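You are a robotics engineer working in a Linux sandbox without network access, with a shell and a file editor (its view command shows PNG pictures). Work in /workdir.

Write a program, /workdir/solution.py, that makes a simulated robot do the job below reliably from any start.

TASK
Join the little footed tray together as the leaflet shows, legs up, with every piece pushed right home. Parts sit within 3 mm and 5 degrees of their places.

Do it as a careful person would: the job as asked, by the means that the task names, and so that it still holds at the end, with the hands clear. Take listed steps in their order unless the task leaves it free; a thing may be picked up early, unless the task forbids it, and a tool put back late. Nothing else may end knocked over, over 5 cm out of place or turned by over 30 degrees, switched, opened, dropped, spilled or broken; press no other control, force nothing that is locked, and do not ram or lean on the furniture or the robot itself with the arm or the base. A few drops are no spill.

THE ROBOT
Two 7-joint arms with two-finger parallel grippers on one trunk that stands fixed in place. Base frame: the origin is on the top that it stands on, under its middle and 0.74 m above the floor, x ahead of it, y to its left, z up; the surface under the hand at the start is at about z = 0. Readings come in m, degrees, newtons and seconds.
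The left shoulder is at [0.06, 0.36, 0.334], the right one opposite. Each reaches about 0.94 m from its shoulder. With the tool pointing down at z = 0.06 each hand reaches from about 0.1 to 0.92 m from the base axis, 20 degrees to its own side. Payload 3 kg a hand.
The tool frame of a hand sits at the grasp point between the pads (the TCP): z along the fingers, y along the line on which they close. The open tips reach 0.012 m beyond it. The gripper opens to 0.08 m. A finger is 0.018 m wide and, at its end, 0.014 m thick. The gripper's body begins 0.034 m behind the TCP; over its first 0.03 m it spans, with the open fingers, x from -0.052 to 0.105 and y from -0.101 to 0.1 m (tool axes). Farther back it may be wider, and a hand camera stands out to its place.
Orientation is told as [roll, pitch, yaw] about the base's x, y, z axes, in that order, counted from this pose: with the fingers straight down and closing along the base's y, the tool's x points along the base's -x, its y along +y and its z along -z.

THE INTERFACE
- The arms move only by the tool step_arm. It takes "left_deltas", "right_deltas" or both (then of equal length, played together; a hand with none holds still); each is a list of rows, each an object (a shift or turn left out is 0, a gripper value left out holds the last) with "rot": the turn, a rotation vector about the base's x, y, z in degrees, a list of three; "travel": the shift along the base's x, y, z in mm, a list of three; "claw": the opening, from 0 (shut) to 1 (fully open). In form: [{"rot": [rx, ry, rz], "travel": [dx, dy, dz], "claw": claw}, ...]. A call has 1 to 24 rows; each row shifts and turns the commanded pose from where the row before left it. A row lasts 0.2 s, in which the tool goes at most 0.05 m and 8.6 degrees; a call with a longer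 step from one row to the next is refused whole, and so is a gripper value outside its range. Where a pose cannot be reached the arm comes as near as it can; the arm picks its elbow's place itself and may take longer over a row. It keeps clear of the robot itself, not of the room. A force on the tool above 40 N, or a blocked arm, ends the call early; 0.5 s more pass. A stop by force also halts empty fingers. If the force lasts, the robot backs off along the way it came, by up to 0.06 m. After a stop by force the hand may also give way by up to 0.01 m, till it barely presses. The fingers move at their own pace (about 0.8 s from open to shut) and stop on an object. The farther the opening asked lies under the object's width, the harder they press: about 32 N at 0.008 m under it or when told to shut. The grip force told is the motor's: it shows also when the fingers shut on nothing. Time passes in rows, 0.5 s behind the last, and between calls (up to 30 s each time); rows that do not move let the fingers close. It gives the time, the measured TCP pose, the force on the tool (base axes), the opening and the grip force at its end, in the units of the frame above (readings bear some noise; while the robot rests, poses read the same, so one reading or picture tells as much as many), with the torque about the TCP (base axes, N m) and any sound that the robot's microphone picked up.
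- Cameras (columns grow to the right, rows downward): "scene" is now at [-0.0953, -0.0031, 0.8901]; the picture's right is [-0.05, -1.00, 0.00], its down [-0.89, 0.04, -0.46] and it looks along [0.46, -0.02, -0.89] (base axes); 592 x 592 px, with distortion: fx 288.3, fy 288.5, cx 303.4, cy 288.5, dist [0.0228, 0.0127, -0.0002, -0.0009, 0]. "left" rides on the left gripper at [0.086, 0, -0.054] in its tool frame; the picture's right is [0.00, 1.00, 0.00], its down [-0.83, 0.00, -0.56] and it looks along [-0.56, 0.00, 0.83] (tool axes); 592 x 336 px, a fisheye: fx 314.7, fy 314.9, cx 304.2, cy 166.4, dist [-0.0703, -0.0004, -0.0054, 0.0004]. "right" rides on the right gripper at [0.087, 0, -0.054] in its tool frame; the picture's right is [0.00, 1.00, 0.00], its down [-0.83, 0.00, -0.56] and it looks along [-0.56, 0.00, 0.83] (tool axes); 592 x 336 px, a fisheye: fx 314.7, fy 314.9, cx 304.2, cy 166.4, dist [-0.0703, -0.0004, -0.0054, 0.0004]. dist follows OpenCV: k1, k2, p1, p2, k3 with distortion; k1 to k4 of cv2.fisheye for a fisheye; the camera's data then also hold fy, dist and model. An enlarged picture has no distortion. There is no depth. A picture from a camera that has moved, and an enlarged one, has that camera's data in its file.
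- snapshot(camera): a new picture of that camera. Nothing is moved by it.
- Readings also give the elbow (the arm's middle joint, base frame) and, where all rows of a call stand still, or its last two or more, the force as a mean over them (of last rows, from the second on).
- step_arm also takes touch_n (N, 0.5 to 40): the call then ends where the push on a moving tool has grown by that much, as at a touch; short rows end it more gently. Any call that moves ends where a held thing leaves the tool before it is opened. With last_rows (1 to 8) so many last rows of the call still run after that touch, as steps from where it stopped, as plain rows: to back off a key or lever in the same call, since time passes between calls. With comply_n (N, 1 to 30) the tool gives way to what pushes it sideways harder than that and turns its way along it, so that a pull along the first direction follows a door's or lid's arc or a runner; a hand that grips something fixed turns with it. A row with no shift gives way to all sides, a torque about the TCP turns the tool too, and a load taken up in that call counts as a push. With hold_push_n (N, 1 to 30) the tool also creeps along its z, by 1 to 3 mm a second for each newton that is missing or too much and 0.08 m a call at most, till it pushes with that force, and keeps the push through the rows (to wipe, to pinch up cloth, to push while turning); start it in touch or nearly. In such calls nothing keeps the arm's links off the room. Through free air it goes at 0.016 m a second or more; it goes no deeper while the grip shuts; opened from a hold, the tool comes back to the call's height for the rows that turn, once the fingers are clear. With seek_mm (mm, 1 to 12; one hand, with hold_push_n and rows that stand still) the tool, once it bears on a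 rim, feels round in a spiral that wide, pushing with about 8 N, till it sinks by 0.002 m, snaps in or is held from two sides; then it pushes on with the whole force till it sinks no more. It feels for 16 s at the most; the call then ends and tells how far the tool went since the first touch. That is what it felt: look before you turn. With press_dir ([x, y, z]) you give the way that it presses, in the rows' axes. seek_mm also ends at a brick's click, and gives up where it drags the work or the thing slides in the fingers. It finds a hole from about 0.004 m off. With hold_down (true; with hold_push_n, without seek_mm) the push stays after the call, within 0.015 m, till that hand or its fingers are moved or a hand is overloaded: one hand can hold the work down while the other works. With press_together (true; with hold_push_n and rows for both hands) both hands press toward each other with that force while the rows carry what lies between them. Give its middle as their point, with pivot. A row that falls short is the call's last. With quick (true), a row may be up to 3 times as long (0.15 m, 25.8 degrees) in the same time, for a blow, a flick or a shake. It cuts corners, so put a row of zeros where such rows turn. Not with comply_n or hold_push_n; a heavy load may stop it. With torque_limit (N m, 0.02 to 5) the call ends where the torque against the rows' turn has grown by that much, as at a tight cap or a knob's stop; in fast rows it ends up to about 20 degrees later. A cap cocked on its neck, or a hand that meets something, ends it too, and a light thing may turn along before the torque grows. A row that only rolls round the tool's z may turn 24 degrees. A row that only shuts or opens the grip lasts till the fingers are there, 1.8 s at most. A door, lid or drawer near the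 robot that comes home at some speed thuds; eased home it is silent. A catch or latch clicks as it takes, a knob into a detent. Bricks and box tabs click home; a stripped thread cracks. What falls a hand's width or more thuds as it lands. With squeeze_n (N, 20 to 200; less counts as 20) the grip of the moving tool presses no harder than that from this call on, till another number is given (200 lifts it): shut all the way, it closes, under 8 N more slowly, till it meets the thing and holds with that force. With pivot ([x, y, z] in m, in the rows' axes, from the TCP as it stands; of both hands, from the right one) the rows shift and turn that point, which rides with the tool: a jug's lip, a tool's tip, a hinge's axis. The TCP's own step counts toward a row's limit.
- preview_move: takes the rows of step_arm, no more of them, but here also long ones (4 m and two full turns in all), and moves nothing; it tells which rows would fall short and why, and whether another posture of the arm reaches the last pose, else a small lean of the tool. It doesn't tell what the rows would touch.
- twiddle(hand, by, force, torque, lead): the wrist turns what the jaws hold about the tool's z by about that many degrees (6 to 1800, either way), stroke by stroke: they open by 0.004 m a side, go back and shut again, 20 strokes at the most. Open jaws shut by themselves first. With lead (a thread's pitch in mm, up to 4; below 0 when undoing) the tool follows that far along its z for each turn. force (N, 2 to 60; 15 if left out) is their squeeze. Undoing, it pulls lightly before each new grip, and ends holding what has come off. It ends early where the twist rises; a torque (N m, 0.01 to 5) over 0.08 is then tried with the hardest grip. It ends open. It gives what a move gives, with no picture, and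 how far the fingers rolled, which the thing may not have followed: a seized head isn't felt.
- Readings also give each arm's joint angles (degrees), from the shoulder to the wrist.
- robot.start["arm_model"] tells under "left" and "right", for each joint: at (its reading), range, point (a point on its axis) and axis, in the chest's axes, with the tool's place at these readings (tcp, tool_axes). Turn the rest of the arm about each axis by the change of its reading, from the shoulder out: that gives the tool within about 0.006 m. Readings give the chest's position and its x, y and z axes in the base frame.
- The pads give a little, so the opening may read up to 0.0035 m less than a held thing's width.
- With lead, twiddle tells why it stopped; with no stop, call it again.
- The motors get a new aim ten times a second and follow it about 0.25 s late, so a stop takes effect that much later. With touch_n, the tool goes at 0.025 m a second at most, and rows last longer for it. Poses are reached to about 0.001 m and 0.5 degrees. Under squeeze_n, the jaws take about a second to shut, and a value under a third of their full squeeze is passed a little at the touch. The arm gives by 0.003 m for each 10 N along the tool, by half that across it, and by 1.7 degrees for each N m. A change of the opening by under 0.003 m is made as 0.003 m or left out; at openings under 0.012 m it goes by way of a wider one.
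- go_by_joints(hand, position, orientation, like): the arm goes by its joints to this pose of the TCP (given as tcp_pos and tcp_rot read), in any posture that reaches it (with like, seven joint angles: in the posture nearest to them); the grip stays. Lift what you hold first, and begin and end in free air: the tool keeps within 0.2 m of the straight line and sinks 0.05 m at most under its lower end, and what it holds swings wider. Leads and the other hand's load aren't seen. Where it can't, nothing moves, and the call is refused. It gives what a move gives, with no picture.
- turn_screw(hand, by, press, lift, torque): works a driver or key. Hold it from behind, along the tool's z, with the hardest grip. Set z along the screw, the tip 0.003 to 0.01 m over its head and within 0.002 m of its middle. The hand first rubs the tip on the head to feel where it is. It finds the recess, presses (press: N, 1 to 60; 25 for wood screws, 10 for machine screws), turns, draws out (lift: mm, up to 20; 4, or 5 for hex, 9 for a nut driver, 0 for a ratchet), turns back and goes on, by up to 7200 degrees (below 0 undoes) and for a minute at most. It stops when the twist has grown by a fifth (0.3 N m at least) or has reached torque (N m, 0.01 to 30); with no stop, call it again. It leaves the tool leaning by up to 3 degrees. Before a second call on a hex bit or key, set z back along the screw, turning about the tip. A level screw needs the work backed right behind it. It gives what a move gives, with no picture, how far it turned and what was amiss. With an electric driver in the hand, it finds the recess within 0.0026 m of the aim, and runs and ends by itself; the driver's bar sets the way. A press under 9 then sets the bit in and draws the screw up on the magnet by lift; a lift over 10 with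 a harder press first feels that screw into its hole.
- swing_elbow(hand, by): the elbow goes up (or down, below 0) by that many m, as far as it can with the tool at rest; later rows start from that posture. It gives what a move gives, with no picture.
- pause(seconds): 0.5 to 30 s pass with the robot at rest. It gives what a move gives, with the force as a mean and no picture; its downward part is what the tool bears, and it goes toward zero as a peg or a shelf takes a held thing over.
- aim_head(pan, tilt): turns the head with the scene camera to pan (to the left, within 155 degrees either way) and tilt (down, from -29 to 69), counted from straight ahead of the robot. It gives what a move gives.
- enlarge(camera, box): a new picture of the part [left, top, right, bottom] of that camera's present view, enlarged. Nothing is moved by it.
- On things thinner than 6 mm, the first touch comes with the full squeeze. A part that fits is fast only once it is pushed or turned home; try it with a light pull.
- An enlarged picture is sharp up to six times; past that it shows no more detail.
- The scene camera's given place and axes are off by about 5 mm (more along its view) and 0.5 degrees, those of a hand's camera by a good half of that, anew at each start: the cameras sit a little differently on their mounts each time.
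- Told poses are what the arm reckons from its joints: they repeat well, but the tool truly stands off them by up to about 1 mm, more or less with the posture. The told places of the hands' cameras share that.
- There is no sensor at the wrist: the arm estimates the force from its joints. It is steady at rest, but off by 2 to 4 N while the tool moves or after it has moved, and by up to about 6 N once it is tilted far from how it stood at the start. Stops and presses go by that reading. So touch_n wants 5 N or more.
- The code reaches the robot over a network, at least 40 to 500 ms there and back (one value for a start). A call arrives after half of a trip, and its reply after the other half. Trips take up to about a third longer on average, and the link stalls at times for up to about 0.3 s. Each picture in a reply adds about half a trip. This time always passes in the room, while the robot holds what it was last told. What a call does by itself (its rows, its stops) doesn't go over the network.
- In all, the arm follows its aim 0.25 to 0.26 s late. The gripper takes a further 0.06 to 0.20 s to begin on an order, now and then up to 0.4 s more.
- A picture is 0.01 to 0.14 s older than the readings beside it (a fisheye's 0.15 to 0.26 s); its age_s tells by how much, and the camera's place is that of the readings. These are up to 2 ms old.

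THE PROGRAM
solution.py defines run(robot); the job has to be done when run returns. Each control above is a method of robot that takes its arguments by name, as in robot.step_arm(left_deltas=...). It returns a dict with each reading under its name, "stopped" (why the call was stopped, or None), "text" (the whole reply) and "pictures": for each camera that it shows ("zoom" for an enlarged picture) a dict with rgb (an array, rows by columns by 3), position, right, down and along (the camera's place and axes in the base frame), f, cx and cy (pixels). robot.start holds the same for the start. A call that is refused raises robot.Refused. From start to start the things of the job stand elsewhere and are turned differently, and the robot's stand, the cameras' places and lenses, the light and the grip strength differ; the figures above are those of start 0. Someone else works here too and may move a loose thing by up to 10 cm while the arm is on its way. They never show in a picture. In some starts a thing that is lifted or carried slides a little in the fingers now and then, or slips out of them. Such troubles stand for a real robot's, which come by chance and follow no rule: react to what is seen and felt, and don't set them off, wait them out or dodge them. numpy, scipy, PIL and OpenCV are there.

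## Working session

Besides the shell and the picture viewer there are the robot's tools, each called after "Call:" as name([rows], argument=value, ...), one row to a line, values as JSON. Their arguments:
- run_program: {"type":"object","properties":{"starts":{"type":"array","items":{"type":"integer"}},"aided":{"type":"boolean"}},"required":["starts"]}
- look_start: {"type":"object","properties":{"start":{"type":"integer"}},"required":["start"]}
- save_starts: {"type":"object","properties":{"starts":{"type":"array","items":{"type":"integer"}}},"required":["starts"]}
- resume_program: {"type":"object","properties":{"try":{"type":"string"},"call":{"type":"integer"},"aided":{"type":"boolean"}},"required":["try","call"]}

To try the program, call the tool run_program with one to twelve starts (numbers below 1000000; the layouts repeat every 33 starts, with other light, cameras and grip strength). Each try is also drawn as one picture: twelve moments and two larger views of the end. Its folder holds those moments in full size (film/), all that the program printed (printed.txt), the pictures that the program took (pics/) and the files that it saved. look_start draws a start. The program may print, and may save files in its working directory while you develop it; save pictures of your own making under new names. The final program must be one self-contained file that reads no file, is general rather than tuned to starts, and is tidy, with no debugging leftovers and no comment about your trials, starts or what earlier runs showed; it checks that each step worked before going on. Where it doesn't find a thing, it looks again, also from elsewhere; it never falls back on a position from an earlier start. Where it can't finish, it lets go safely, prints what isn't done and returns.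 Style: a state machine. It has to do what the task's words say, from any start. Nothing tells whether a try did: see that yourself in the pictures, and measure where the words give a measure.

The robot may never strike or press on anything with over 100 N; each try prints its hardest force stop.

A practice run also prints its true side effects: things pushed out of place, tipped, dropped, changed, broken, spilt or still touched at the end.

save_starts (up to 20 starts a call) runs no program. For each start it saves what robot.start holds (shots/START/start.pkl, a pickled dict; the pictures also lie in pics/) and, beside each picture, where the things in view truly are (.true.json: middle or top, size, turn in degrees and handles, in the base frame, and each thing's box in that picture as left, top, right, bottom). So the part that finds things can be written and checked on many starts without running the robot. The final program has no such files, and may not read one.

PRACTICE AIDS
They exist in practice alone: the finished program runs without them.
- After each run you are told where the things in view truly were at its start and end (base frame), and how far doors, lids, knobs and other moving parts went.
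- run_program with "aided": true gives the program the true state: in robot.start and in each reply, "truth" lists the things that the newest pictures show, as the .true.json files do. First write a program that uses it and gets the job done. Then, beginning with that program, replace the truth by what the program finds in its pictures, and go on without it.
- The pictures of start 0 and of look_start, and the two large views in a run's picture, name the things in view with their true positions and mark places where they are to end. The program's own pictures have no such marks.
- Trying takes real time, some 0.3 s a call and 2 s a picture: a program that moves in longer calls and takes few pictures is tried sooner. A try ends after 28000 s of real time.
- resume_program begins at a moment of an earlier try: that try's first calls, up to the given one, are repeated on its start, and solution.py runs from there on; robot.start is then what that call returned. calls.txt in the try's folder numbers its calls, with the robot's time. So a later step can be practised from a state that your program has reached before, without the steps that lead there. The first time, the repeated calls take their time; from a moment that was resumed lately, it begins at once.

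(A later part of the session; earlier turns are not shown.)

```bash
cd /workdir; python3 -c "
import json,collections
S=collections.Counter()
for s in range(35):
    for c in ['scene','left','right']:
        for o in json.load(open(f'shots/{s}/pics/000_{c}.true.json'))['things']:
            S[(o['name'],tuple(o['size']),tuple(sorted(o.keys())))]+=1
for k,v in S.items(): print(k,v)
import pickle
for s in range(35):
    d=pickle.load(open(f'shots/{s}/start.pkl','rb'))
    p=d['pictures']
    print(s,d['left_tcp_pos'],d['left_tcp_rot'],d['right_tcp_pos'],d['right_tcp_rot'],d['head pan, tilt'],p['scene']['position'],p['scene']['f'],p['left']['f'],p['right']['f'],d['arm_model']['left']['point'][0],d['chest position'])
"
cat > solution.py <<'E'
import numpy as np
def run(robot):
    s=robot.start
    print([k for k in dir(robot) if not k.startswith('_')])
    r=robot.enlarge(camera='scene',box=[180,290,380,390])
    print(r['text'])
    print({k:v for k,v in r['pictures']['zoom'].items() if k!='rgb'}, r['pictures']['zoom']['rgb'].shape)
    r=robot.enlarge(camera='scene',box=[263,200,363,300])
    print({k:v for k,v in r['pictures']['zoom'].items() if k!='rgb'}, r['pictures']['zoom']['rgb'].shape)
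    r=robot.enlarge(camera='scene',box=[340,190,440,290])
    r=robot.enlarge(camera='scene',box=[175,195,275,295])
    # left hand: go up & pitch to look back
    rows=[{'travel':[0,-10,15],'rot':[0,8,0]} for i in range(11)]
    print(robot.preview_move(left_deltas=rows)['text'])
    r=robot.step_arm(left_deltas=rows)
    print(r['text'])
    print(r['pictures'].keys())
    r=robot.snapshot(camera='left')
    print(r['text'])
    r=robot.enlarge(camera='left',box=[150,20,450,320])
    print({k:v for k,v in r['pictures']['zoom'].items() if k!='rgb'}, r['pictures']['zoom']['rgb'].shape)
E
```

```text
('footed tray panel', (0.27, 0.204, 0.02), ('box', 'centre', 'foot_top_z', 'name', 'size', 'tilt', 'yaw')) 105
('square leg', (0.022, 0.022, 0.121), ('box', 'centre', 'foot_top_z', 'name', 'size', 'tilt', 'yaw')) 392
('long apron', (0.183, 0.008, 0.04), ('box', 'centre', 'foot_top_z', 'name', 'size', 'tilt', 'yaw')) 207
('short apron', (0.117, 0.008, 0.04), ('box', 'centre', 'foot_top_z', 'name', 'size', 'tilt', 'yaw')) 208
('long stretcher', (0.238, 0.027, 0.011), ('box', 'centre', 'foot_top_z', 'name', 'size', 'tilt', 'yaw')) 204
('foot runner', (0.19, 0.022, 0.014), ('box', 'centre', 'foot_top_z', 'name', 'size', 'tilt', 'yaw')) 187
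('second footed tray board', (0.27, 0.285, 0.018), ('box', 'centre', 'foot_top_z', 'name', 'size', 'tilt', 'yaw')) 105
('first footed tray board', (0.27, 0.285, 0.018), ('box', 'centre', 'foot_top_z', 'name', 'size', 'tilt', 'yaw')) 96
('footed tray leaflet', (0.42, 0.193, 0.265), ('box', 'centre', 'foot_top_z', 'name', 'size', 'tilt', 'yaw')) 62
('square leg', (0.022, 0.022, 0.121), ('centre', 'foot_top_z', 'name', 'size', 'tilt', 'yaw')) 28
('foot runner', (0.19, 0.022, 0.014), ('centre', 'foot_top_z', 'name', 'size', 'tilt', 'yaw')) 23
('footed tray leaflet', (0.42, 0.193, 0.265), ('centre', 'foot_top_z', 'name', 'size', 'tilt', 'yaw')) 7
('long stretcher', (0.238, 0.027, 0.011), ('centre', 'foot_top_z', 'name', 'size', 'tilt', 'yaw')) 6
('long apron', (0.183, 0.008, 0.04), ('centre', 'foot_top_z', 'name', 'size', 'tilt', 'yaw')) 3
('short apron', (0.117, 0.008, 0.04), ('centre', 'foot_top_z', 'name', 'size', 'tilt', 'yaw')) 2
0 [0.5788, 0.1453, 0.2722] [0.0, 0.0, 0.0] [0.4958, -0.3128, 0.3365] [0.0, 0.0, 0.0] [-2.8, 62.9] [-0.0953 -0.0031  0.8901] 288.3 314.7 314.7 [0.06, 0.36, 0.0] [0.0001, -0.0, 0.3341]
1 [0.5056, 0.2604, 0.3485] [0.0, 0.0, 0.0] [0.6633, -0.2107, 0.3321] [0.0, 0.0, 0.1] [6.6, 49.9] [-0.0811  0.0091  0.9066] 286.5 314.7 314.7 [0.06, 0.36, 0.0] [-0.0001, 0.0002, 0.334]
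2 [0.5721, 0.263, 0.2682] [0.0, 0.1, 0.0] [0.5793, -0.2342, 0.2678] [0.0, 0.1, 0.0] [2.5, 55.3] [-0.0863  0.0032  0.8993] 232.7 314.7 314.7 [0.06, 0.36, 0.0] [0.0002, -0.0002, 0.3339]
3 [0.627, 0.2723, 0.285] [0.0, 0.0, -0.1] [0.4713, -0.2508, 0.3455] [0.0, 0.0, 0.0] [-7.3, 64.3] [-0.0973 -0.008   0.8885] 261.2 314.7 314.7 [0.06, 0.36, 0.0] [-0.0001, 0.0, 0.3342]
4 [0.4717, 0.2259, 0.3408] [0.0, 0.0, 0.0] [0.631, -0.1473, 0.3338] [0.0, 0.0, 0.0] [6.0, 55.8] [-0.0871  0.0077  0.8986] 253.8 314.7 314.7 [0.06, 0.36, 0.0] [-0.0, -0.0001, 0.3342]
5 [0.4861, 0.2468, 0.2738] [0.0, 0.0, -0.1] [0.5546, -0.2493, 0.2565] [-0.1, 0.0, 0.0] [6.5, 50.1] [-0.0814  0.009   0.9063] 231.3 314.7 314.7 [0.06, 0.36, 0.0] [-0.0, 0.0, 0.3339]
6 [0.5789, 0.162, 0.295] [-0.1, -0.1, 0.2] [0.4911, -0.2672, 0.2702] [0.0, -0.1, 0.2] [0.2, 47.8] [-7.870e-02  2.000e-04  9.094e-01] 236.9 314.7 314.7 [0.06, 0.36, 0.0] [0.0001, -0.0001, 0.3341]
7 [0.5618, 0.1003, 0.2653] [0.0, 0.0, 0.1] [0.5114, -0.3193, 0.2617] [0.0, 0.0, 0.0] [-5.9, 60.9] [-0.093  -0.007   0.8924] 288.5 314.7 314.7 [0.06, 0.36, 0.0] [0.0001, -0.0, 0.334]
8 [0.5988, 0.1391, 0.2909] [0.0, 0.0, -0.1] [0.3214, -0.6886, 0.2596] [0.0, 0.0, 0.0] [-8.0, 54.7] [-0.0863 -0.0104  0.9001] 286.9 314.7 314.7 [0.06, 0.36, 0.0] [-0.0001, -0.0001, 0.3339]
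9 [0.5386, 0.2522, 0.2829] [0.0, 0.0, 0.0] [0.5549, -0.2693, 0.2726] [0.0, 0.0, -0.1] [4.8, 64.6] [-0.0976  0.0053  0.8882] 263.6 314.7 314.7 [0.06, 0.36, 0.0] [0.0, 0.0001, 0.3339]
10 [0.6305, 0.1108, 0.2905] [0.0, 0.0, 0.0] [0.5443, -0.3558, 0.3257] [0.0, -0.1, -0.1] [-3.2, 54.8] [-0.0857 -0.0041  0.9   ] 233.1 314.7 314.7 [0.06, 0.36, 0.0] [-0.0, 0.0, 0.334]
11 [0.557, 0.2011, 0.3269] [0.0, 0.0, 0.0] [0.5196, -0.1675, 0.3018] [0.0, 0.0, 0.0] [-0.6, 55.5] [-8.65e-02 -7.00e-04  8.99e-01] 261.6 314.7 314.7 [0.06, 0.36, 0.0] [-0.0001, 0.0002, 0.3339]
12 [0.6042, 0.2585, 0.2778] [0.0, 0.0, 0.0] [0.5239, -0.1748, 0.3073] [0.0, 0.0, 0.0] [3.6, 54.7] [-0.0857  0.0048  0.9001] 238.0 314.7 314.7 [0.06, 0.36, 0.0] [-0.0001, 0.0001, 0.3339]
13 [0.5548, 0.22, 0.2458] [0.0, 0.0, 0.0] [0.611, -0.1549, 0.288] [0.0, 0.0, -0.1] [1.4, 54.5] [-0.0853  0.0018  0.9004] 234.9 314.7 314.7 [0.06, 0.36, 0.0] [-0.0001, -0.0001, 0.3339]
14 [0.492, 0.2697, 0.2642] [0.1, 0.0, 0.0] [0.6315, -0.1933, 0.3076] [0.0, -0.1, 0.0] [0.8, 62.6] [-0.0948  0.0009  0.8904] 250.9 314.7 314.7 [0.06, 0.36, 0.0] [0.0, -0.0001, 0.3339]
15 [0.5303, 0.1792, 0.2933] [0.0, 0.0, 0.0] [0.5539, -0.1653, 0.3003] [0.0, 0.1, 0.1] [4.4, 45.4] [-0.0767  0.0065  0.913 ] 217.9 314.7 314.7 [0.06, 0.36, 0.0] [-0.0001, -0.0001, 0.3338]
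16 [0.6444, 0.2082, 0.345] [0.0, 0.0, 0.0] [0.5631, -0.2594, 0.3002] [0.1, 0.1, -0.1] [3.0, 54.8] [-0.0858  0.0039  0.8999] 268.9 314.7 314.7 [0.06, 0.36, 0.0] [-0.0, -0.0, 0.3339]
17 [0.5456, 0.1785, 0.2713] [0.0, 0.0, 0.0] [0.5789, -0.3034, 0.264] [0.0, 0.1, 0.0] [2.3, 63.4] [-0.0959  0.0025  0.8895] 268.3 314.7 314.7 [0.06, 0.36, 0.0] [0.0001, 0.0001, 0.3339]
18 [0.6028, 0.1864, 0.3508] [0.0, 0.0, 0.0] [0.5657, -0.2282, 0.3288] [0.0, 0.0, -0.1] [0.4, 54.7] [-8.560e-02  6.000e-04  9.001e-01] 231.1 314.7 314.7 [0.06, 0.36, 0.0] [-0.0, 0.0001, 0.334]
19 [0.4858, 0.2392, 0.3307] [0.0, 0.0, 0.1] [0.5106, -0.1352, 0.3025] [0.0, 0.0, -0.1] [2.3, 55.3] [-0.0862  0.003   0.8994] 230.7 314.7 314.7 [0.06, 0.36, 0.0] [0.0, -0.0, 0.334]
20 [0.6099, 0.2205, 0.2905] [0.0, 0.0, 0.0] [0.493, -0.2328, 0.3509] [0.0, 0.1, 0.0] [-6.9, 55.4] [-0.0869 -0.0088  0.8992] 239.1 314.7 314.7 [0.06, 0.36, 0.0] [-0.0001, 0.0002, 0.334]
21 [0.5314, 0.3497, 0.2994] [0.0, 0.0, 0.0] [0.6486, -0.1729, 0.276] [0.0, 0.0, 0.0] [9.1, 64.1] [-0.0975  0.0099  0.8888] 236.1 314.7 314.7 [0.06, 0.36, 0.0] [0.0001, -0.0, 0.334]
22 [0.5323, 0.1959, 0.2536] [0.0, 0.0, -0.1] [0.47, -0.2093, 0.3109] [0.0, 0.0, -0.1] [1.0, 55.6] [-0.0866  0.0012  0.8989] 249.2 314.7 314.7 [0.06, 0.36, 0.0] [-0.0001, 0.0002, 0.334]
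23 [0.4401, 0.2984, 0.3218] [0.0, 0.1, 0.0] [0.6344, -0.2409, 0.2573] [0.1, 0.0, 0.0] [0.0, 60.4] [-0.0921  0.      0.8931] 247.7 314.7 314.7 [0.06, 0.36, 0.0] [-0.0001, 0.0, 0.334]
24 [0.3844, 0.5402, 0.2908] [0.0, 0.0, -0.1] [0.5497, 0.1056, 0.2991] [0.0, 0.0, 0.0] [24.3, 64.3] [-0.1024  0.026   0.8886] 234.0 314.7 314.7 [0.06, 0.36, 0.0] [-0.0001, -0.0, 0.334]
25 [0.5986, 0.2195, 0.314] [0.0, 0.0, 0.0] [0.597, -0.1756, 0.2666] [0.0, 0.0, 0.0] [2.8, 55.0] [-0.086   0.0037  0.8997] 248.5 314.7 314.7 [0.06, 0.36, 0.0] [-0.0001, 0.0001, 0.334]
26 [0.4971, 0.3078, 0.3246] [0.1, -0.1, 0.0] [0.6582, -0.1985, 0.2897] [0.0, 0.0, 0.0] [0.5, 55.2] [-8.600e-02  6.000e-04  8.994e-01] 219.2 314.7 314.7 [0.06, 0.36, 0.0] [0.0001, 0.0001, 0.3339]
27 [0.5797, 0.326, 0.3196] [0.0, 0.0, -0.1] [0.53, -0.2375, 0.2487] [0.0, -0.1, 0.0] [-0.2, 57.2] [-8.82e-02 -1.00e-04  8.97e-01] 219.6 314.7 314.7 [0.06, 0.36, 0.0] [0.0, -0.0001, 0.334]
28 [0.5959, 0.1175, 0.2628] [0.0, 0.0, 0.0] [0.5328, -0.3167, 0.2565] [0.0, 0.0, 0.1] [1.5, 46.9] [-0.077   0.0021  0.91  ] 246.4 314.7 314.7 [0.06, 0.36, 0.0] [0.0001, -0.0, 0.3339]
29 [0.5593, 0.2182, 0.2969] [0.1, 0.0, 0.0] [0.5695, -0.1865, 0.2877] [0.0, 0.0, 0.0] [0.2, 57.4] [-8.850e-02  2.000e-04  8.967e-01] 223.4 314.7 314.7 [0.06, 0.36, 0.0] [-0.0, 0.0, 0.3339]
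30 [0.6162, 0.2646, 0.3313] [0.0, 0.0, 0.0] [0.6013, -0.2204, 0.2661] [0.0, 0.0, -0.1] [8.1, 62.5] [-0.0953  0.0093  0.8905] 307.0 314.7 314.7 [0.06, 0.36, 0.0] [0.0001, -0.0, 0.3341]
31 [0.5454, 0.2491, 0.3418] [0.0, 0.1, 0.1] [0.5134, -0.1692, 0.2926] [0.0, 0.0, 0.0] [5.3, 50.3] [-0.0814  0.0073  0.906 ] 303.0 314.7 314.7 [0.06, 0.36, 0.0] [0.0001, 0.0, 0.3339]
32 [0.5114, 0.2262, 0.3526] [0.0, 0.0, 0.0] [0.5582, -0.1739, 0.3071] [0.0, 0.0, 0.0] [5.6, 54.5] [-0.0857  0.0072  0.9004] 247.0 314.7 314.7 [0.06, 0.36, 0.0] [-0.0002, -0.0002, 0.3339]
33 [0.5036, 0.1225, 0.3162] [0.0, 0.0, 0.0] [0.5963, -0.3172, 0.2684] [0.0, 0.0, 0.0] [-3.5, 55.3] [-0.0863 -0.0045  0.8993] 289.9 314.7 314.7 [0.06, 0.36, 0.0] [-0.0001, -0.0001, 0.3342]
34 [0.6217, 0.2589, 0.352] [0.0, 0.0, 0.0] [0.5419, -0.1588, 0.2967] [0.0, 0.0, -0.1] [5.7, 54.6] [-0.0858  0.0075  0.9003] 253.4 314.7 314.7 [0.06, 0.36, 0.0] [-0.0001, 0.0001, 0.3341]
```

Call:
run_program(starts=[0], aided=true)

```text
start 0: the program ran to its end; ended at 5 s after 8 calls; force stops 0; side effects: none; picture: runs/004_start0/film.png
truly, at the start (base frame, m): footed tray panel middle [0.533, -0.062, 0.01], turned 89.0 degrees; square leg middle [0.578, -0.252, 0.07], turned 91.0 degrees; square leg middle [0.549, 0.153, 0.07], turned 84.0 degrees; square leg middle [0.582, -0.452, 0.07], turned 91.0 degrees; square leg middle [0.572, 0.352, 0.07], turned 84.0 degrees; long apron middle [0.633, -0.352, 0.028], turned 91.0 degrees; short apron middle [0.69, -0.351, 0.028], turned 91.0 degrees; long stretcher middle [0.523, -0.353, 0.022], turned 91.0 degrees; foot runner middle [0.41, -0.354, 0.007], turned -96.0 degrees; long apron middle [0.613, 0.247, 0.028], turned 84.0 degrees; short apron middle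 [0.67, 0.241, 0.028], turned 84.0 degrees; long stretcher middle [0.504, 0.259, 0.022], turned 84.0 degrees; foot runner middle [0.415, 0.306, 0.014], turned 78.0 degrees; second footed tray board middle [0.559, 0.253, 0.009], turned 84.0 degrees; first footed tray board middle [0.578, -0.352, 0.009], turned 91.0 degrees; footed tray leaflet middle [0.192, 0.046, 0.133], turned 95.0 degrees
truly, at the end (base frame, m): footed tray panel middle [0.533, -0.062, 0.01], turned 89.0 degrees; square leg middle [0.578, -0.252, 0.07], turned 91.0 degrees; square leg middle [0.549, 0.153, 0.07], turned 84.0 degrees; square leg middle [0.582, -0.452, 0.07], turned 91.0 degrees; square leg middle [0.572, 0.352, 0.07], turned 84.0 degrees; long apron middle [0.633, -0.352, 0.028], turned 91.0 degrees; short apron middle [0.69, -0.351, 0.028], turned 91.0 degrees; long stretcher middle [0.523, -0.353, 0.022], turned 91.0 degrees; foot runner middle [0.41, -0.354, 0.007], turned -96.0 degrees; long apron middle [0.613, 0.247, 0.028], turned 84.0 degrees; short apron middle [0.67, 0.241, 0.028], turned 84.0 degrees; long stretcher middle [0.504, 0.259, 0.022], turned 84.0 degrees; foot runner middle [0.415, 0.306, 0.014], turned 78.0 degrees; first footed tray board middle [0.578, -0.352, 0.009], turned 91.0 degrees; second footed tray board middle [0.559, 0.253, 0.009], turned 84.0 degrees
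['Refused', 'start']
2.97 times; it has an f, cx and cy of its own
{'position': array([-0.0953, -0.0031,  0.8901]), 'right': array([-0.0486, -0.9988,  0.    ]), 'down': array([-0.8892,  0.0433, -0.4555]), 'along': array([ 0.455 , -0.0222, -0.8902]), 'f': 856.4, 'cx': 364.5, 'cy': 143.5, 'age_s': 0.023} (592, 592, 3)
{'position': array([-0.0953, -0.0031,  0.8901]), 'right': array([-0.0487, -0.9988,  0.    ]), 'down': array([-0.8892,  0.0433, -0.4555]), 'along': array([ 0.455 , -0.0222, -0.8902]), 'f': 1708.0, 'cx': 239.0, 'cy': 523.1, 'age_s': 0.031} (592, 592, 3)
left hand would fall short: row 7, 8, 9, 10, 11 (row 7: the arm is stretched; short by 0.004 m and 2.0 degrees; no clear posture reaches the last pose from here)
clock: 4.2
left_tcp_pos: [0.579, 0.0781, 0.3742]
left_tcp_rot: [0.3, 54.3, 0.1]
left_force: [-1.6, 2.4, -1.3]
left_torque: [-0.3, -0.05, -0.12]
left_finger_gap: 0.08
left_grip_force: 0.2
left_joint angles: [15.9, 58.2, 13.2, 26.6, 19.4, 144.0, 38.8]
left_elbow: [0.354, 0.2569, 0.432]
left hand out of reach, approached as far as the arm can: row 7 (row 7: the arm is stretched; short by 0.004 m and 2.0 degrees)
right_tcp_pos: [0.4959, -0.3127, 0.3365]
right_tcp_rot: [0.0, 0.0, 0.0]
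right_force: [-0.6, -1.2, 0.5]
right_torque: [0.13, -0.06, 0.04]
right_finger_gap: 0.08
right_grip_force: 0.0
right_joint angles: [1.2, -19.1, 4.7, 138.3, 1.8, 60.7, 4.8]
right_elbow: [0.0339, -0.354, 0.6599]
left joints allow a turn about the tool's z of: [260.0, -80.0]
chest position: [0.0001, -0.0, 0.3341]
chest axes: [[1.0, 0.0, 0.0], [0.0, 1.0, 0.0], [0.0, 0.0, 1.0]]
head pan, tilt: [-2.8, 62.9]
dict_keys([])
taken
{'position': array([0.5726, 0.0775, 0.4758]), 'right': array([0.003, 1.   , 0.003]), 'down': array([ 0.939 , -0.0019, -0.3441]), 'along': array([-0.3441,  0.004 , -0.939 ]), 'f': 495.0, 'cx': 306.3, 'cy': 286.9, 'age_s': 0.217} (592, 592, 3)
```

```bash
cd /workdir; ls -R runs/004_start0; cat runs/004_start0/calls.txt
```

```text
runs/004_start0:
calls.txt
film
film.png
pics
printed.txt
solution.py

runs/004_start0/film:
00_0s.png
01_0s.png
02_0s.png
03_0s.png
04_0s.png
05_0s.png
06_5s.png
07_5s.png
08_5s.png
09_5s.png
10_5s.png
11_5s.png

runs/004_start0/pics:
000_left.json
000_left.png
000_right.json
000_right.png
000_scene.json
000_scene.png
001_zoom.json
001_zoom.png
002_zoom.json
002_zoom.png
003_zoom.json
003_zoom.png
004_zoom.json
004_zoom.png
007_left.json
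007_left.png
008_zoom.json
008_zoom.png
1 0.1 s enlarge
2 0.6 s enlarge
3 0.9 s enlarge
4 1.2 s enlarge
5 1.7 s preview_move
6 4.2 s step_arm
7 4.5 s snapshot
8 4.9 s enlarge
```

```bash
cd /workdir; mkdir -p tools view; cat > tools/mont.py <<'E'
import sys
from PIL import Image
def mont(out, files, cols=2, scale=1.0):
    ims=[Image.open(f).convert('RGB') if isinstance(f,str) else Image.fromarray(f) for f in files]
    ims=[i.resize((int(i.width*scale),int(i.height*scale)),Image.LANCZOS) for i in ims]
    w=max(i.width for i in ims); h=max(i.height for i in ims)
    rows=(len(ims)+cols-1)//cols
    M=Image.new('RGB',(w*cols,h*rows))
    for k,i in enumerate(ims): M.paste(i,((k%cols)*w,(k//cols)*h))
    M.save(out)
if __name__=='__main__':
    mont(sys.argv[1],sys.argv[4:],int(sys.argv[2]),float(sys.argv[3]))
E
python3 tools/mont.py view/a.png 2 1 runs/004_start0/pics/00[1-4]_zoom.png
```

```text
(no output)
```

View /workdir/view/a.png

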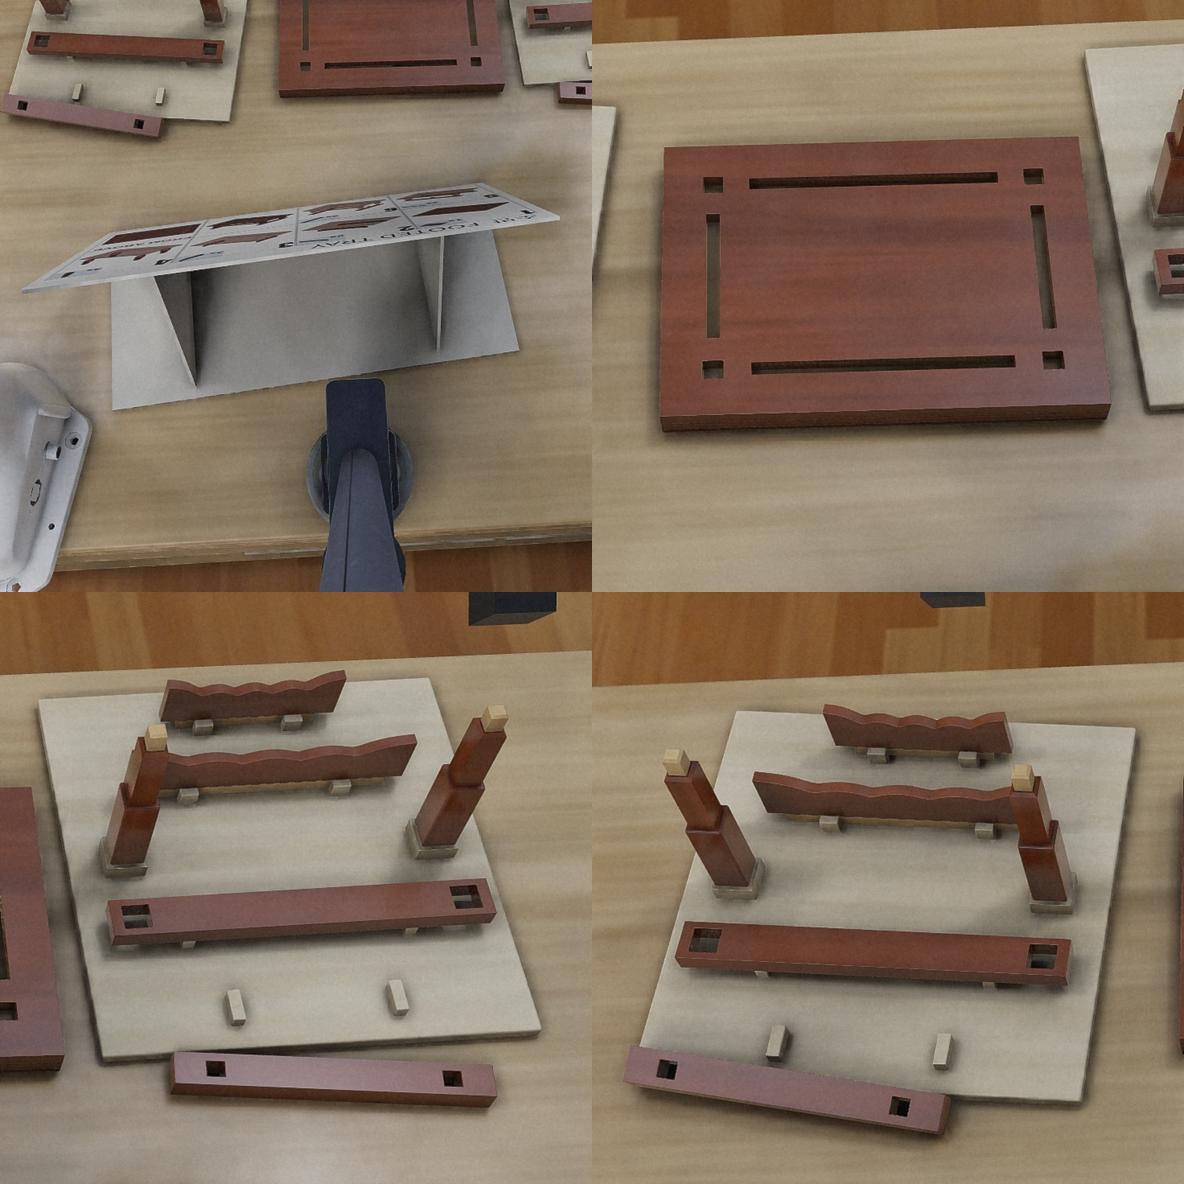

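View /workdir/runs/004_start0/film.png

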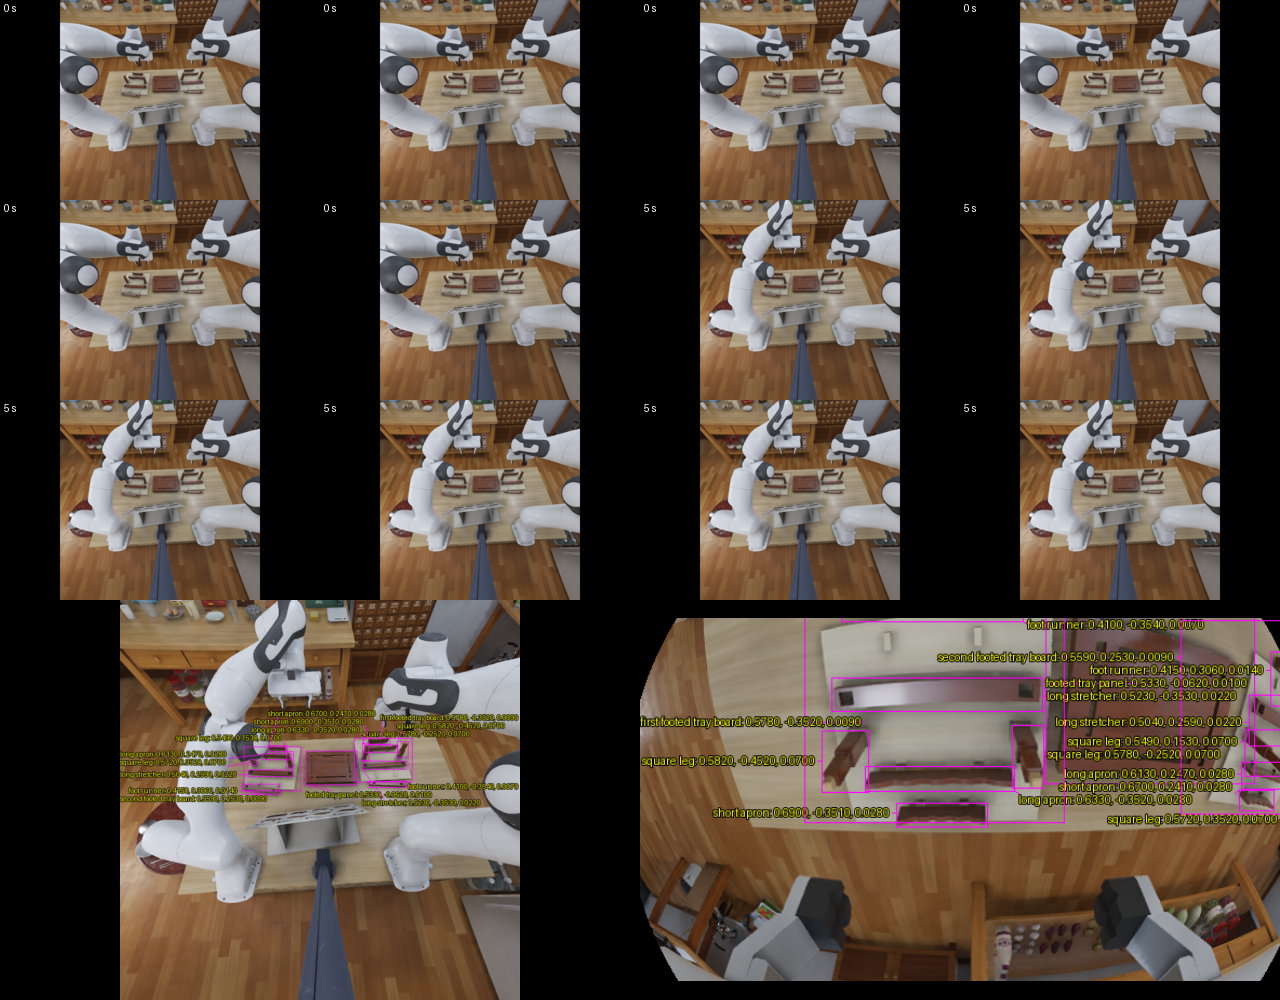

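```bash
cd /workdir; python3 tools/mont.py view/a.png 2 1 runs/004_start0/pics/007_left.png runs/004_start0/pics/008_zoom.png
```

```text
(no output)
```

View /workdir/view/a.png

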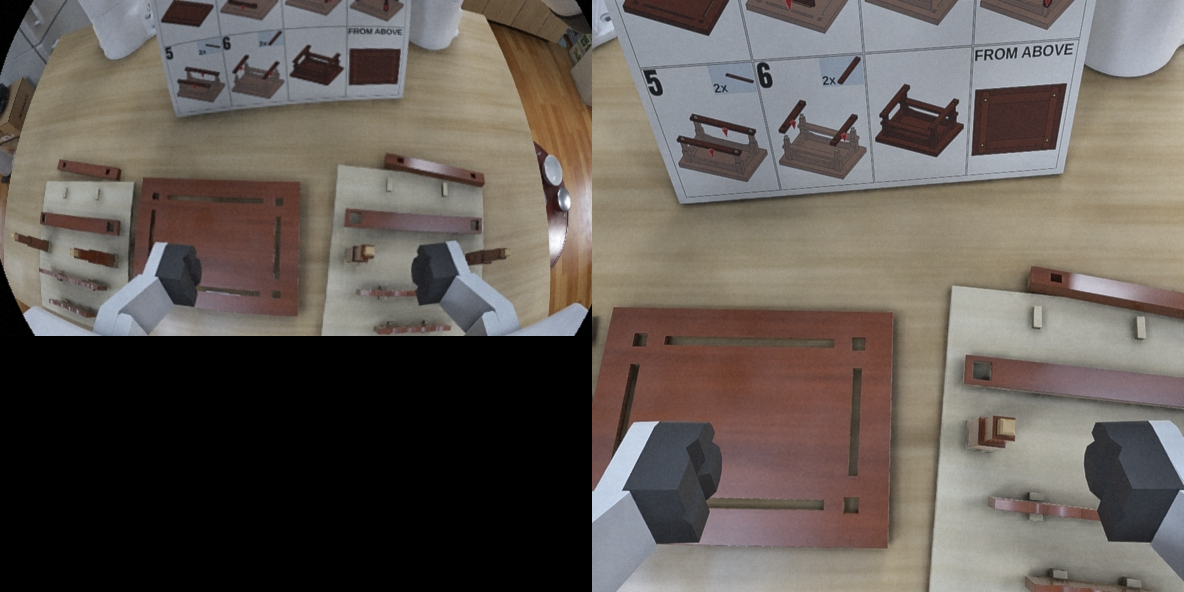

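```bash
cd /workdir; cat > tools/xlib.py <<'E'
import numpy as np, cv2, pickle, json
from scipy.spatial.transform import Rotation as Rot
R0=np.diag([-1.,1,-1])
def RR(rpy): return Rot.from_euler('xyz',rpy,degrees=True).as_matrix()@R0
class X:
    def __init__(s,robot):
        s.r=robot; s.last=robot.start; s.n=0
    def pose(s,h): return np.array(s.last[h+'_tcp_pos']),RR(s.last[h+'_tcp_rot'])
    def call(s,name,**k):
        r=getattr(s.r,name)(**k)
        if 'left_tcp_pos' in r: s.last=r
        return r
    def rows(s,h,p,R,v=40,w=8,claw=None):
        p0,R0_=s.pose(h)
        d=(np.array(p)-p0)*1000; rv=np.degrees(Rot.from_matrix(R@R0_.T).as_rotvec())
        n=int(max(1,np.ceil(np.linalg.norm(d)/v),np.ceil(np.linalg.norm(rv)/w)))
        row={'travel':list(d/n),'rot':list(rv/n)}
        if claw is not None: row['claw']=claw
        return [dict(row) for i in range(n)]
    def go(s,h,p,rpy,v=40,w=8,claw=None,**k):
        R=RR(rpy) if np.shape(rpy)==(3,) else rpy
        rows=s.rows(h,p,R,v,w,claw)
        for i in range(0,len(rows),24):
            r=s.call('step_arm',**{h+'_deltas':rows[i:i+24]},**k)
            if r['stopped']: break
        s.show(h,'go')
        return r
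    def rel(s,h,d,n=1,rot=(0,0,0),claw=None,**k):
        row={'travel':[x/n for x in d],'rot':[x/n for x in rot]}
        if claw is not None: row['claw']=claw
        r=s.call('step_arm',**{h+'_deltas':[dict(row) for i in range(n)]},**k)
        s.show(h,'rel %s'%(d,))
        return r
    def show(s,h,tag=''):
        r=s.last
        known=('clock','left_t','right_t','left_f','right_f','left_g','right_g','left_j','right_j','left_e','right_e','chest','head','left joints','right joints')
        extra=[l for l in r['text'].split('\n') if not l.startswith(known)]
        print(tag,h[0],'t',r['clock'],r[h+'_tcp_pos'],r[h+'_tcp_rot'],'F',r[h+'_force'],'T',r[h+'_torque'],'gap',r[h+'_finger_gap'],r[h+'_grip_force'],r['stopped'] or '',extra or '')
    def keep(s,name,r):
        pickle.dump({k:v for k,v in r.items()},open(name+'.pkl','wb'))
    def snap(s,cam,name=None):
        r=s.r.snapshot(camera=cam)
        if name: s.keep(name,dict(r,state={k:v for k,v in s.last.items() if k!='pictures'}))
        return r
    def zoom(s,cam,box,name=None):
        r=s.r.enlarge(camera=cam,box=box)
        if name: s.keep(name,dict(r,state={k:v for k,v in s.last.items() if k!='pictures'}))
        return r
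E
cat > exp.py <<'E'
def run(robot):
    x=X(robot)
    print(robot.start['truth'] if 'truth' in robot.start else None)
    x.go('left',[0.45,0.10,0.33],[0,20,0])
    x.go('left',[0.42,0.06,0.30],[0,85,3])
    x.snap('left')
    for b in ([150,0,450,300],[160,20,310,170],[300,20,450,170],[160,120,310,270],[300,120,450,270]):
        x.zoom('left',b)
E
cat tools/xlib.py exp.py > solution.py
```

```text
(no output)
```

Call:
run_program(starts=[0], aided=true)

```text
start 0: the program ran to its end; ended at 7 s after 8 calls; force stops 0; side effects: none; picture: runs/005_start0/film.png
truly, at the start (base frame, m): footed tray panel middle [0.533, -0.062, 0.01], turned 89.0 degrees; square leg middle [0.578, -0.252, 0.07], turned 91.0 degrees; square leg middle [0.549, 0.153, 0.07], turned 84.0 degrees; square leg middle [0.582, -0.452, 0.07], turned 91.0 degrees; square leg middle [0.572, 0.352, 0.07], turned 84.0 degrees; long apron middle [0.633, -0.352, 0.028], turned 91.0 degrees; short apron middle [0.69, -0.351, 0.028], turned 91.0 degrees; long stretcher middle [0.523, -0.353, 0.022], turned 91.0 degrees; foot runner middle [0.41, -0.354, 0.007], turned -96.0 degrees; long apron middle [0.613, 0.247, 0.028], turned 84.0 degrees; short apron middle [0.67, 0.241, 0.028], turned 84.0 degrees; long stretcher middle [0.504, 0.259, 0.022], turned 84.0 degrees; foot runner middle [0.415, 0.306, 0.014], turned 78.0 degrees; second footed tray board middle [0.559, 0.253, 0.009], turned 84.0 degrees; first footed tray board middle [0.578, -0.352, 0.009], turned 91.0 degrees; footed tray leaflet middle [0.192, 0.046, 0.133], turned 95.0 degrees
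truly, at the end (base frame, m): footed tray panel middle [0.533, -0.062, 0.01], turned 89.0 degrees; square leg middle [0.578, -0.252, 0.07], turned 91.0 degrees; square leg middle [0.549, 0.153, 0.07], turned 84.0 degrees; square leg middle [0.582, -0.452, 0.07], turned 91.0 degrees; square leg middle [0.572, 0.352, 0.07], turned 84.0 degrees; long apron middle [0.633, -0.352, 0.028], turned 91.0 degrees; short apron middle [0.69, -0.351, 0.028], turned 91.0 degrees; long stretcher middle [0.523, -0.353, 0.022], turned 91.0 degrees; foot runner middle [0.41, -0.354, 0.007], turned -96.0 degrees; long apron middle [0.613, 0.247, 0.028], turned 84.0 degrees; short apron middle [0.67, 0.241, 0.028], turned 84.0 degrees; long stretcher middle [0.504, 0.259, 0.022], turned 84.0 degrees; foot runner middle [0.415, 0.306, 0.014], turned 78.0 degrees; footed tray leaflet middle [0.192, 0.046, 0.133], turned 95.0 degrees; first footed tray board middle [0.578, -0.352, 0.009], turned 91.0 degrees; second footed tray board middle [0.559, 0.253, 0.009], turned 84.0 degrees
panel', 'centre': [0.533, -0.062, 0.01], 'size': [0.27, 0.204, 0.02], 'yaw': 89.0, 'tilt': 0, 'foot_top_z': [0.0, 0.02]}, {'name': 'square leg', 'centre': [0.578, -0.252, 0.07], 'size': [0.022, 0.022, 0.121], 'yaw': 91.0, 'tilt': 0, 'foot_top_z': [0.01, 0.131]}, {'name': 'square leg', 'centre': [0.549, 0.153, 0.07], 'size': [0.022, 0.022, 0.121], 'yaw': 84.0, 'tilt': 0, 'foot_top_z': [0.01, 0.131]}, {'name': 'square leg', 'centre': [0.582, -0.452, 0.07], 'size': [0.022, 0.022, 0.121], 'yaw': 91.0, 'tilt': 0, 'foot_top_z': [0.01, 0.131]}, {'name': 'square leg', 'centre': [0.572, 0.352, 0.07], 'size': [0.022, 0.022, 0.121], 'yaw': 84.0, 'tilt': 0, 'foot_top_z': [0.01, 0.131]}, {'name': 'long apron', 'centre': [0.633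, -0.352, 0.028], 'size': [0.183, 0.008, 0.04], 'yaw': 91.0, 'tilt': 0, 'foot_top_z': [0.008, 0.048]}, {'name': 'short apron', 'centre': [0.69, -0.351, 0.028], 'size': [0.117, 0.008, 0.04], 'yaw': 91.0, 'tilt': 0, 'foot_top_z': [0.008, 0.048]}, {'name': 'long stretcher', 'centre': [0.523, -0.353, 0.022], 'size': [0.238, 0.027, 0.011], 'yaw': 91.0, 'tilt': 0, 'foot_top_z': [0.016, 0.027]}, {'name': 'foot runner', 'centre': [0.41, -0.354, 0.007], 'size': [0.19, 0.022, 0.014], 'yaw': -96.0, 'tilt': 0, 'foot_top_z': [0.0, 0.014]}, {'name': 'long apron', 'centre': [0.613, 0.247, 0.028], 'size': [0.183, 0.008, 0.04], 'yaw': 84.0, 'tilt': 0, 'foot_top_z': [0.008, 0.048]}, {'name': 'short apron', 'centre': [0.67, 0.241, 0.028], 'size': [0.117, 0.008, 0.04], 'yaw': 84.0, 'tilt': 0, 'foot_top_z': [0.008, 0.048]}, {'name': 'long stretcher', 'centre': [0.504, 0.259, 0.022], 'size': [0.238, 0.027, 0.011], 'yaw': 84.0, 'tilt': 0, 'foot_top_z': [0.016, 0.027]}, {'name': 'foot runner', 'centre': [0.415, 0.306, 0.014], 'size': [0.19, 0.022, 0.014], 'yaw': 78.0, 'tilt': 19, 'foot_top_z': [0.0, 0.027]}, {'name': 'second footed tray board', 'centre': [0.559, 0.253, 0.009], 'size': [0.27, 0.285, 0.018], 'yaw': 84.0, 'tilt': 0, 'foot_top_z': [0.0, 0.018]}, {'name': 'first footed tray board', 'centre': [0.578, -0.352, 0.009], 'size': [0.27, 0.285, 0.018], 'yaw': 91.0, 'tilt': 0, 'foot_top_z': [0.0, 0.018]}, {'name': 'footed tray leaflet', 'centre': [0.192, 0.046, 0.133], 'size': [0.42, 0.193, 0.265], 'yaw': 95.0, 'tilt': 0, 'foot_top_z': [0.0, 0.265]}]
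go l t 1.5 [0.4497, 0.1, 0.3297] [-0.2, 19.7, -0.3] F [-0.9, 2.2, -0.1] T [-0.25, -0.08, -0.03] gap 0.08 0.2  
go l t 4.2 [0.421, 0.0605, 0.3007] [3.0, 85.2, 6.1] F [-2.9, 2.1, -1.2] T [-0.22, 0.11, -0.11] gap 0.08 0.2
```

```bash
cd /workdir; ls runs/005_start0/pics; python3 tools/mont.py view/a.png 2 1 runs/005_start0/pics/00[5-8]_zoom.png
```

```text
000_left.json
000_left.png
000_right.json
000_right.png
000_scene.json
000_scene.png
003_left.json
003_left.png
004_zoom.json
004_zoom.png
005_zoom.json
005_zoom.png
007_zoom.json
007_zoom.png
008_zoom.json
008_zoom.png
009_zoom.json
009_zoom.png
```

View /workdir/view/a.png

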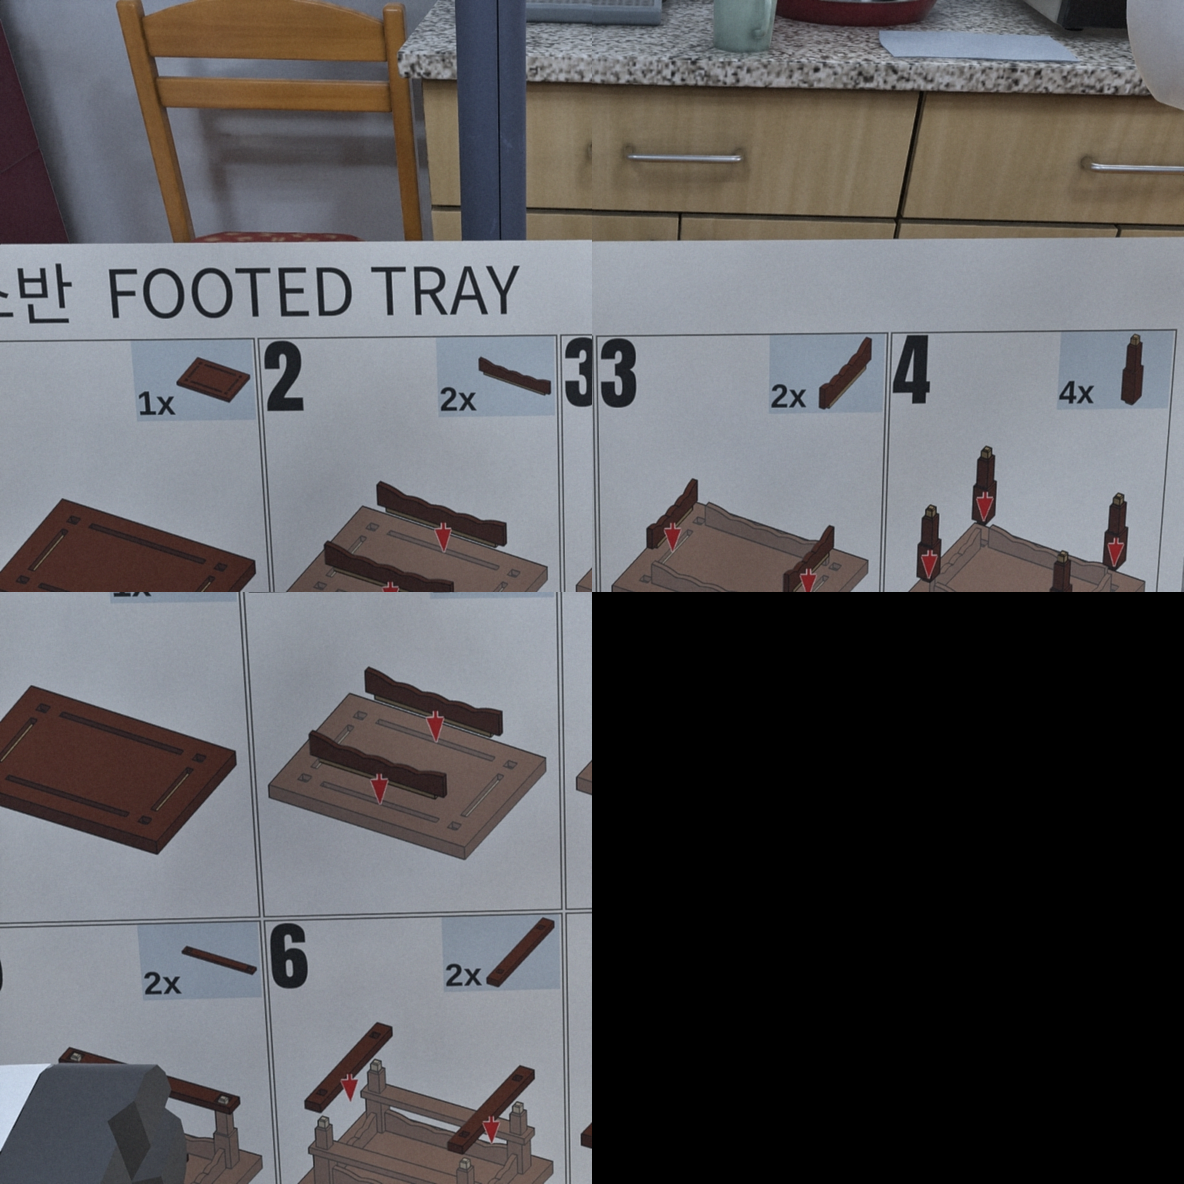

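```bash
cd /workdir; python3 tools/mont.py view/a.png 2 1 runs/005_start0/pics/009_zoom.png runs/005_start0/pics/004_zoom.png
```

```text
(no output)
```

View /workdir/view/a.png

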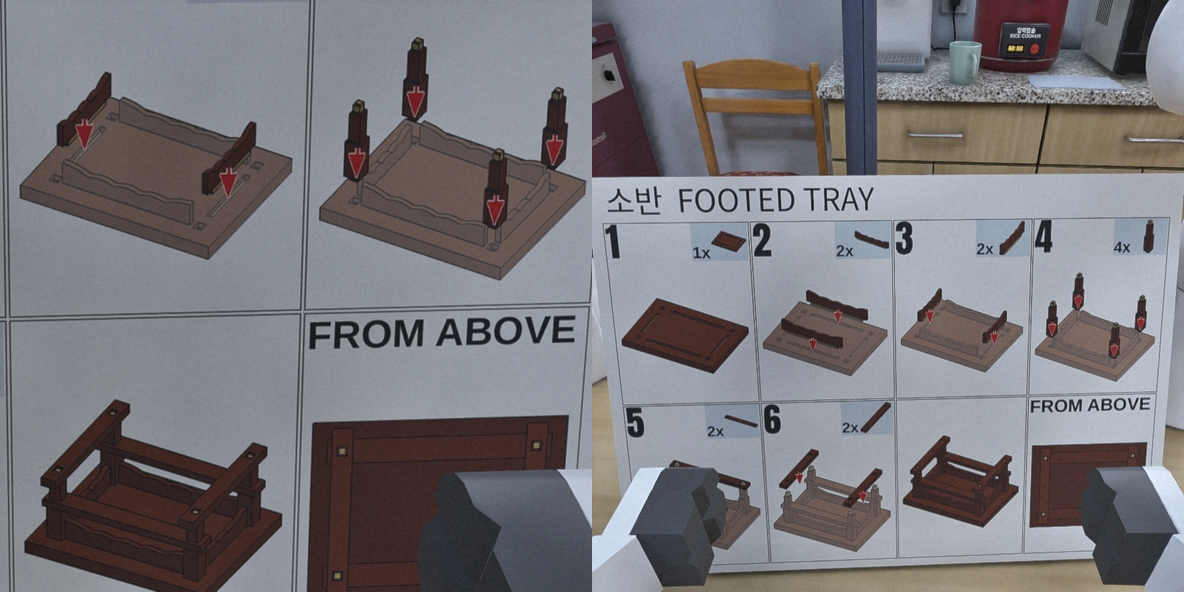

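```bash
cd /workdir
cat >> tools/xlib.py <<'E'
def proj(cam,P):
    P=np.atleast_2d(P)-np.array(cam['position'])
    x,y,z=P@np.array(cam['right']),P@np.array(cam['down']),P@np.array(cam['along'])
    if cam.get('model')=='fisheye':
        r=np.hypot(x,y); th=np.arctan2(r,z); k=cam['dist']
        td=th*(1+k[0]*th**2+k[1]*th**4+k[2]*th**6+k[3]*th**8)
        a,b=td*x/np.maximum(r,1e-9),td*y/np.maximum(r,1e-9)
    elif cam.get('model')=='radial':
        a,b=x/z,y/z; k1,k2,p1,p2,k3=cam['dist']; r2=a*a+b*b; g=1+k1*r2+k2*r2**2+k3*r2**3
        a,b=a*g+2*p1*a*b+p2*(r2+2*a*a),b*g+p1*(r2+2*b*b)+2*p2*a*b
    else: a,b=x/z,y/z
    return np.c_[cam['f']*a+cam['cx'],cam.get('fy',cam['f'])*b+cam['cy']]
def zoom_at(x,h,P,half,name=None):
    cam=dict(x.r.start['pictures'][h])
    if h!='scene':
        p0=np.array(x.r.start[h+'_tcp_pos']); Ra=RR(x.r.start[h+'_tcp_rot']); p1,Rb=x.pose(h); D=Rb@Ra.T
        cam['position']=p1+D@(np.array(cam['position'])-p0)
        for k in ('right','down','along'): cam[k]=D@np.array(cam[k])
    u,v=proj(cam,P)[0]; H,W=cam['rgb'].shape[:2]
    u=min(max(u,half),W-half); v=min(max(v,half),H-half)
    return x.zoom(h,[int(u-half),int(v-half),int(u+half),int(v+half)],name)
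E
cat > exp.py <<'E'
def run(robot):
    x=X(robot)
    h='right'
    x.go('left',[0.45,0.35,0.33],[0,0,0])
    L=np.array([0.582,-0.452,0.0])
    x.go(h,[0.52,-0.42,0.22],[0,0,0])
    x.go(h,[0.50,-0.42,0.10],[0,0,0])
    zoom_at(x,h,L+[0,0,0.06],110,'a')
    x.go(h,[0.50,-0.42,0.20],[0,0,0])
    x.go(h,[0.582,-0.452,0.20],[0,0,0])
    zoom_at(x,h,L+[0,0,0.06],110,'b')
    x.go(h,[0.582,-0.452,0.10],[0,0,0],v=25,touch_n=8)
    x.rel(h,[0,0,0],claw=0)
    x.snap(h,'c')
    x.rel(h,[0,0,20],n=5)
    x.rel(h,[0,0,80],n=4)
    x.snap(h,'d')
    x.go(h,[0.55,-0.05,0.25],[0,0,0])
    x.go('left',[0.55,0.20,0.20],[-30,0,-90]@np.eye(3)*[0,1,1]+[0,0,0])
    x.go('left',[0.55,0.06,0.20],Rot.from_euler('z',-90,degrees=True).as_matrix()@RR([0,-30,0]))
    x.snap('left','e')
    for k,yaw in enumerate([0,45,-45,-90]):
        x.go(h,[0.55,-0.05,0.25],[0,0,yaw])
        zoom_at(x,'left',[0.55,-0.05,0.205],110,'f%d'%k)
E
cat tools/xlib.py exp.py > solution.py
```

```text
(no output)
```

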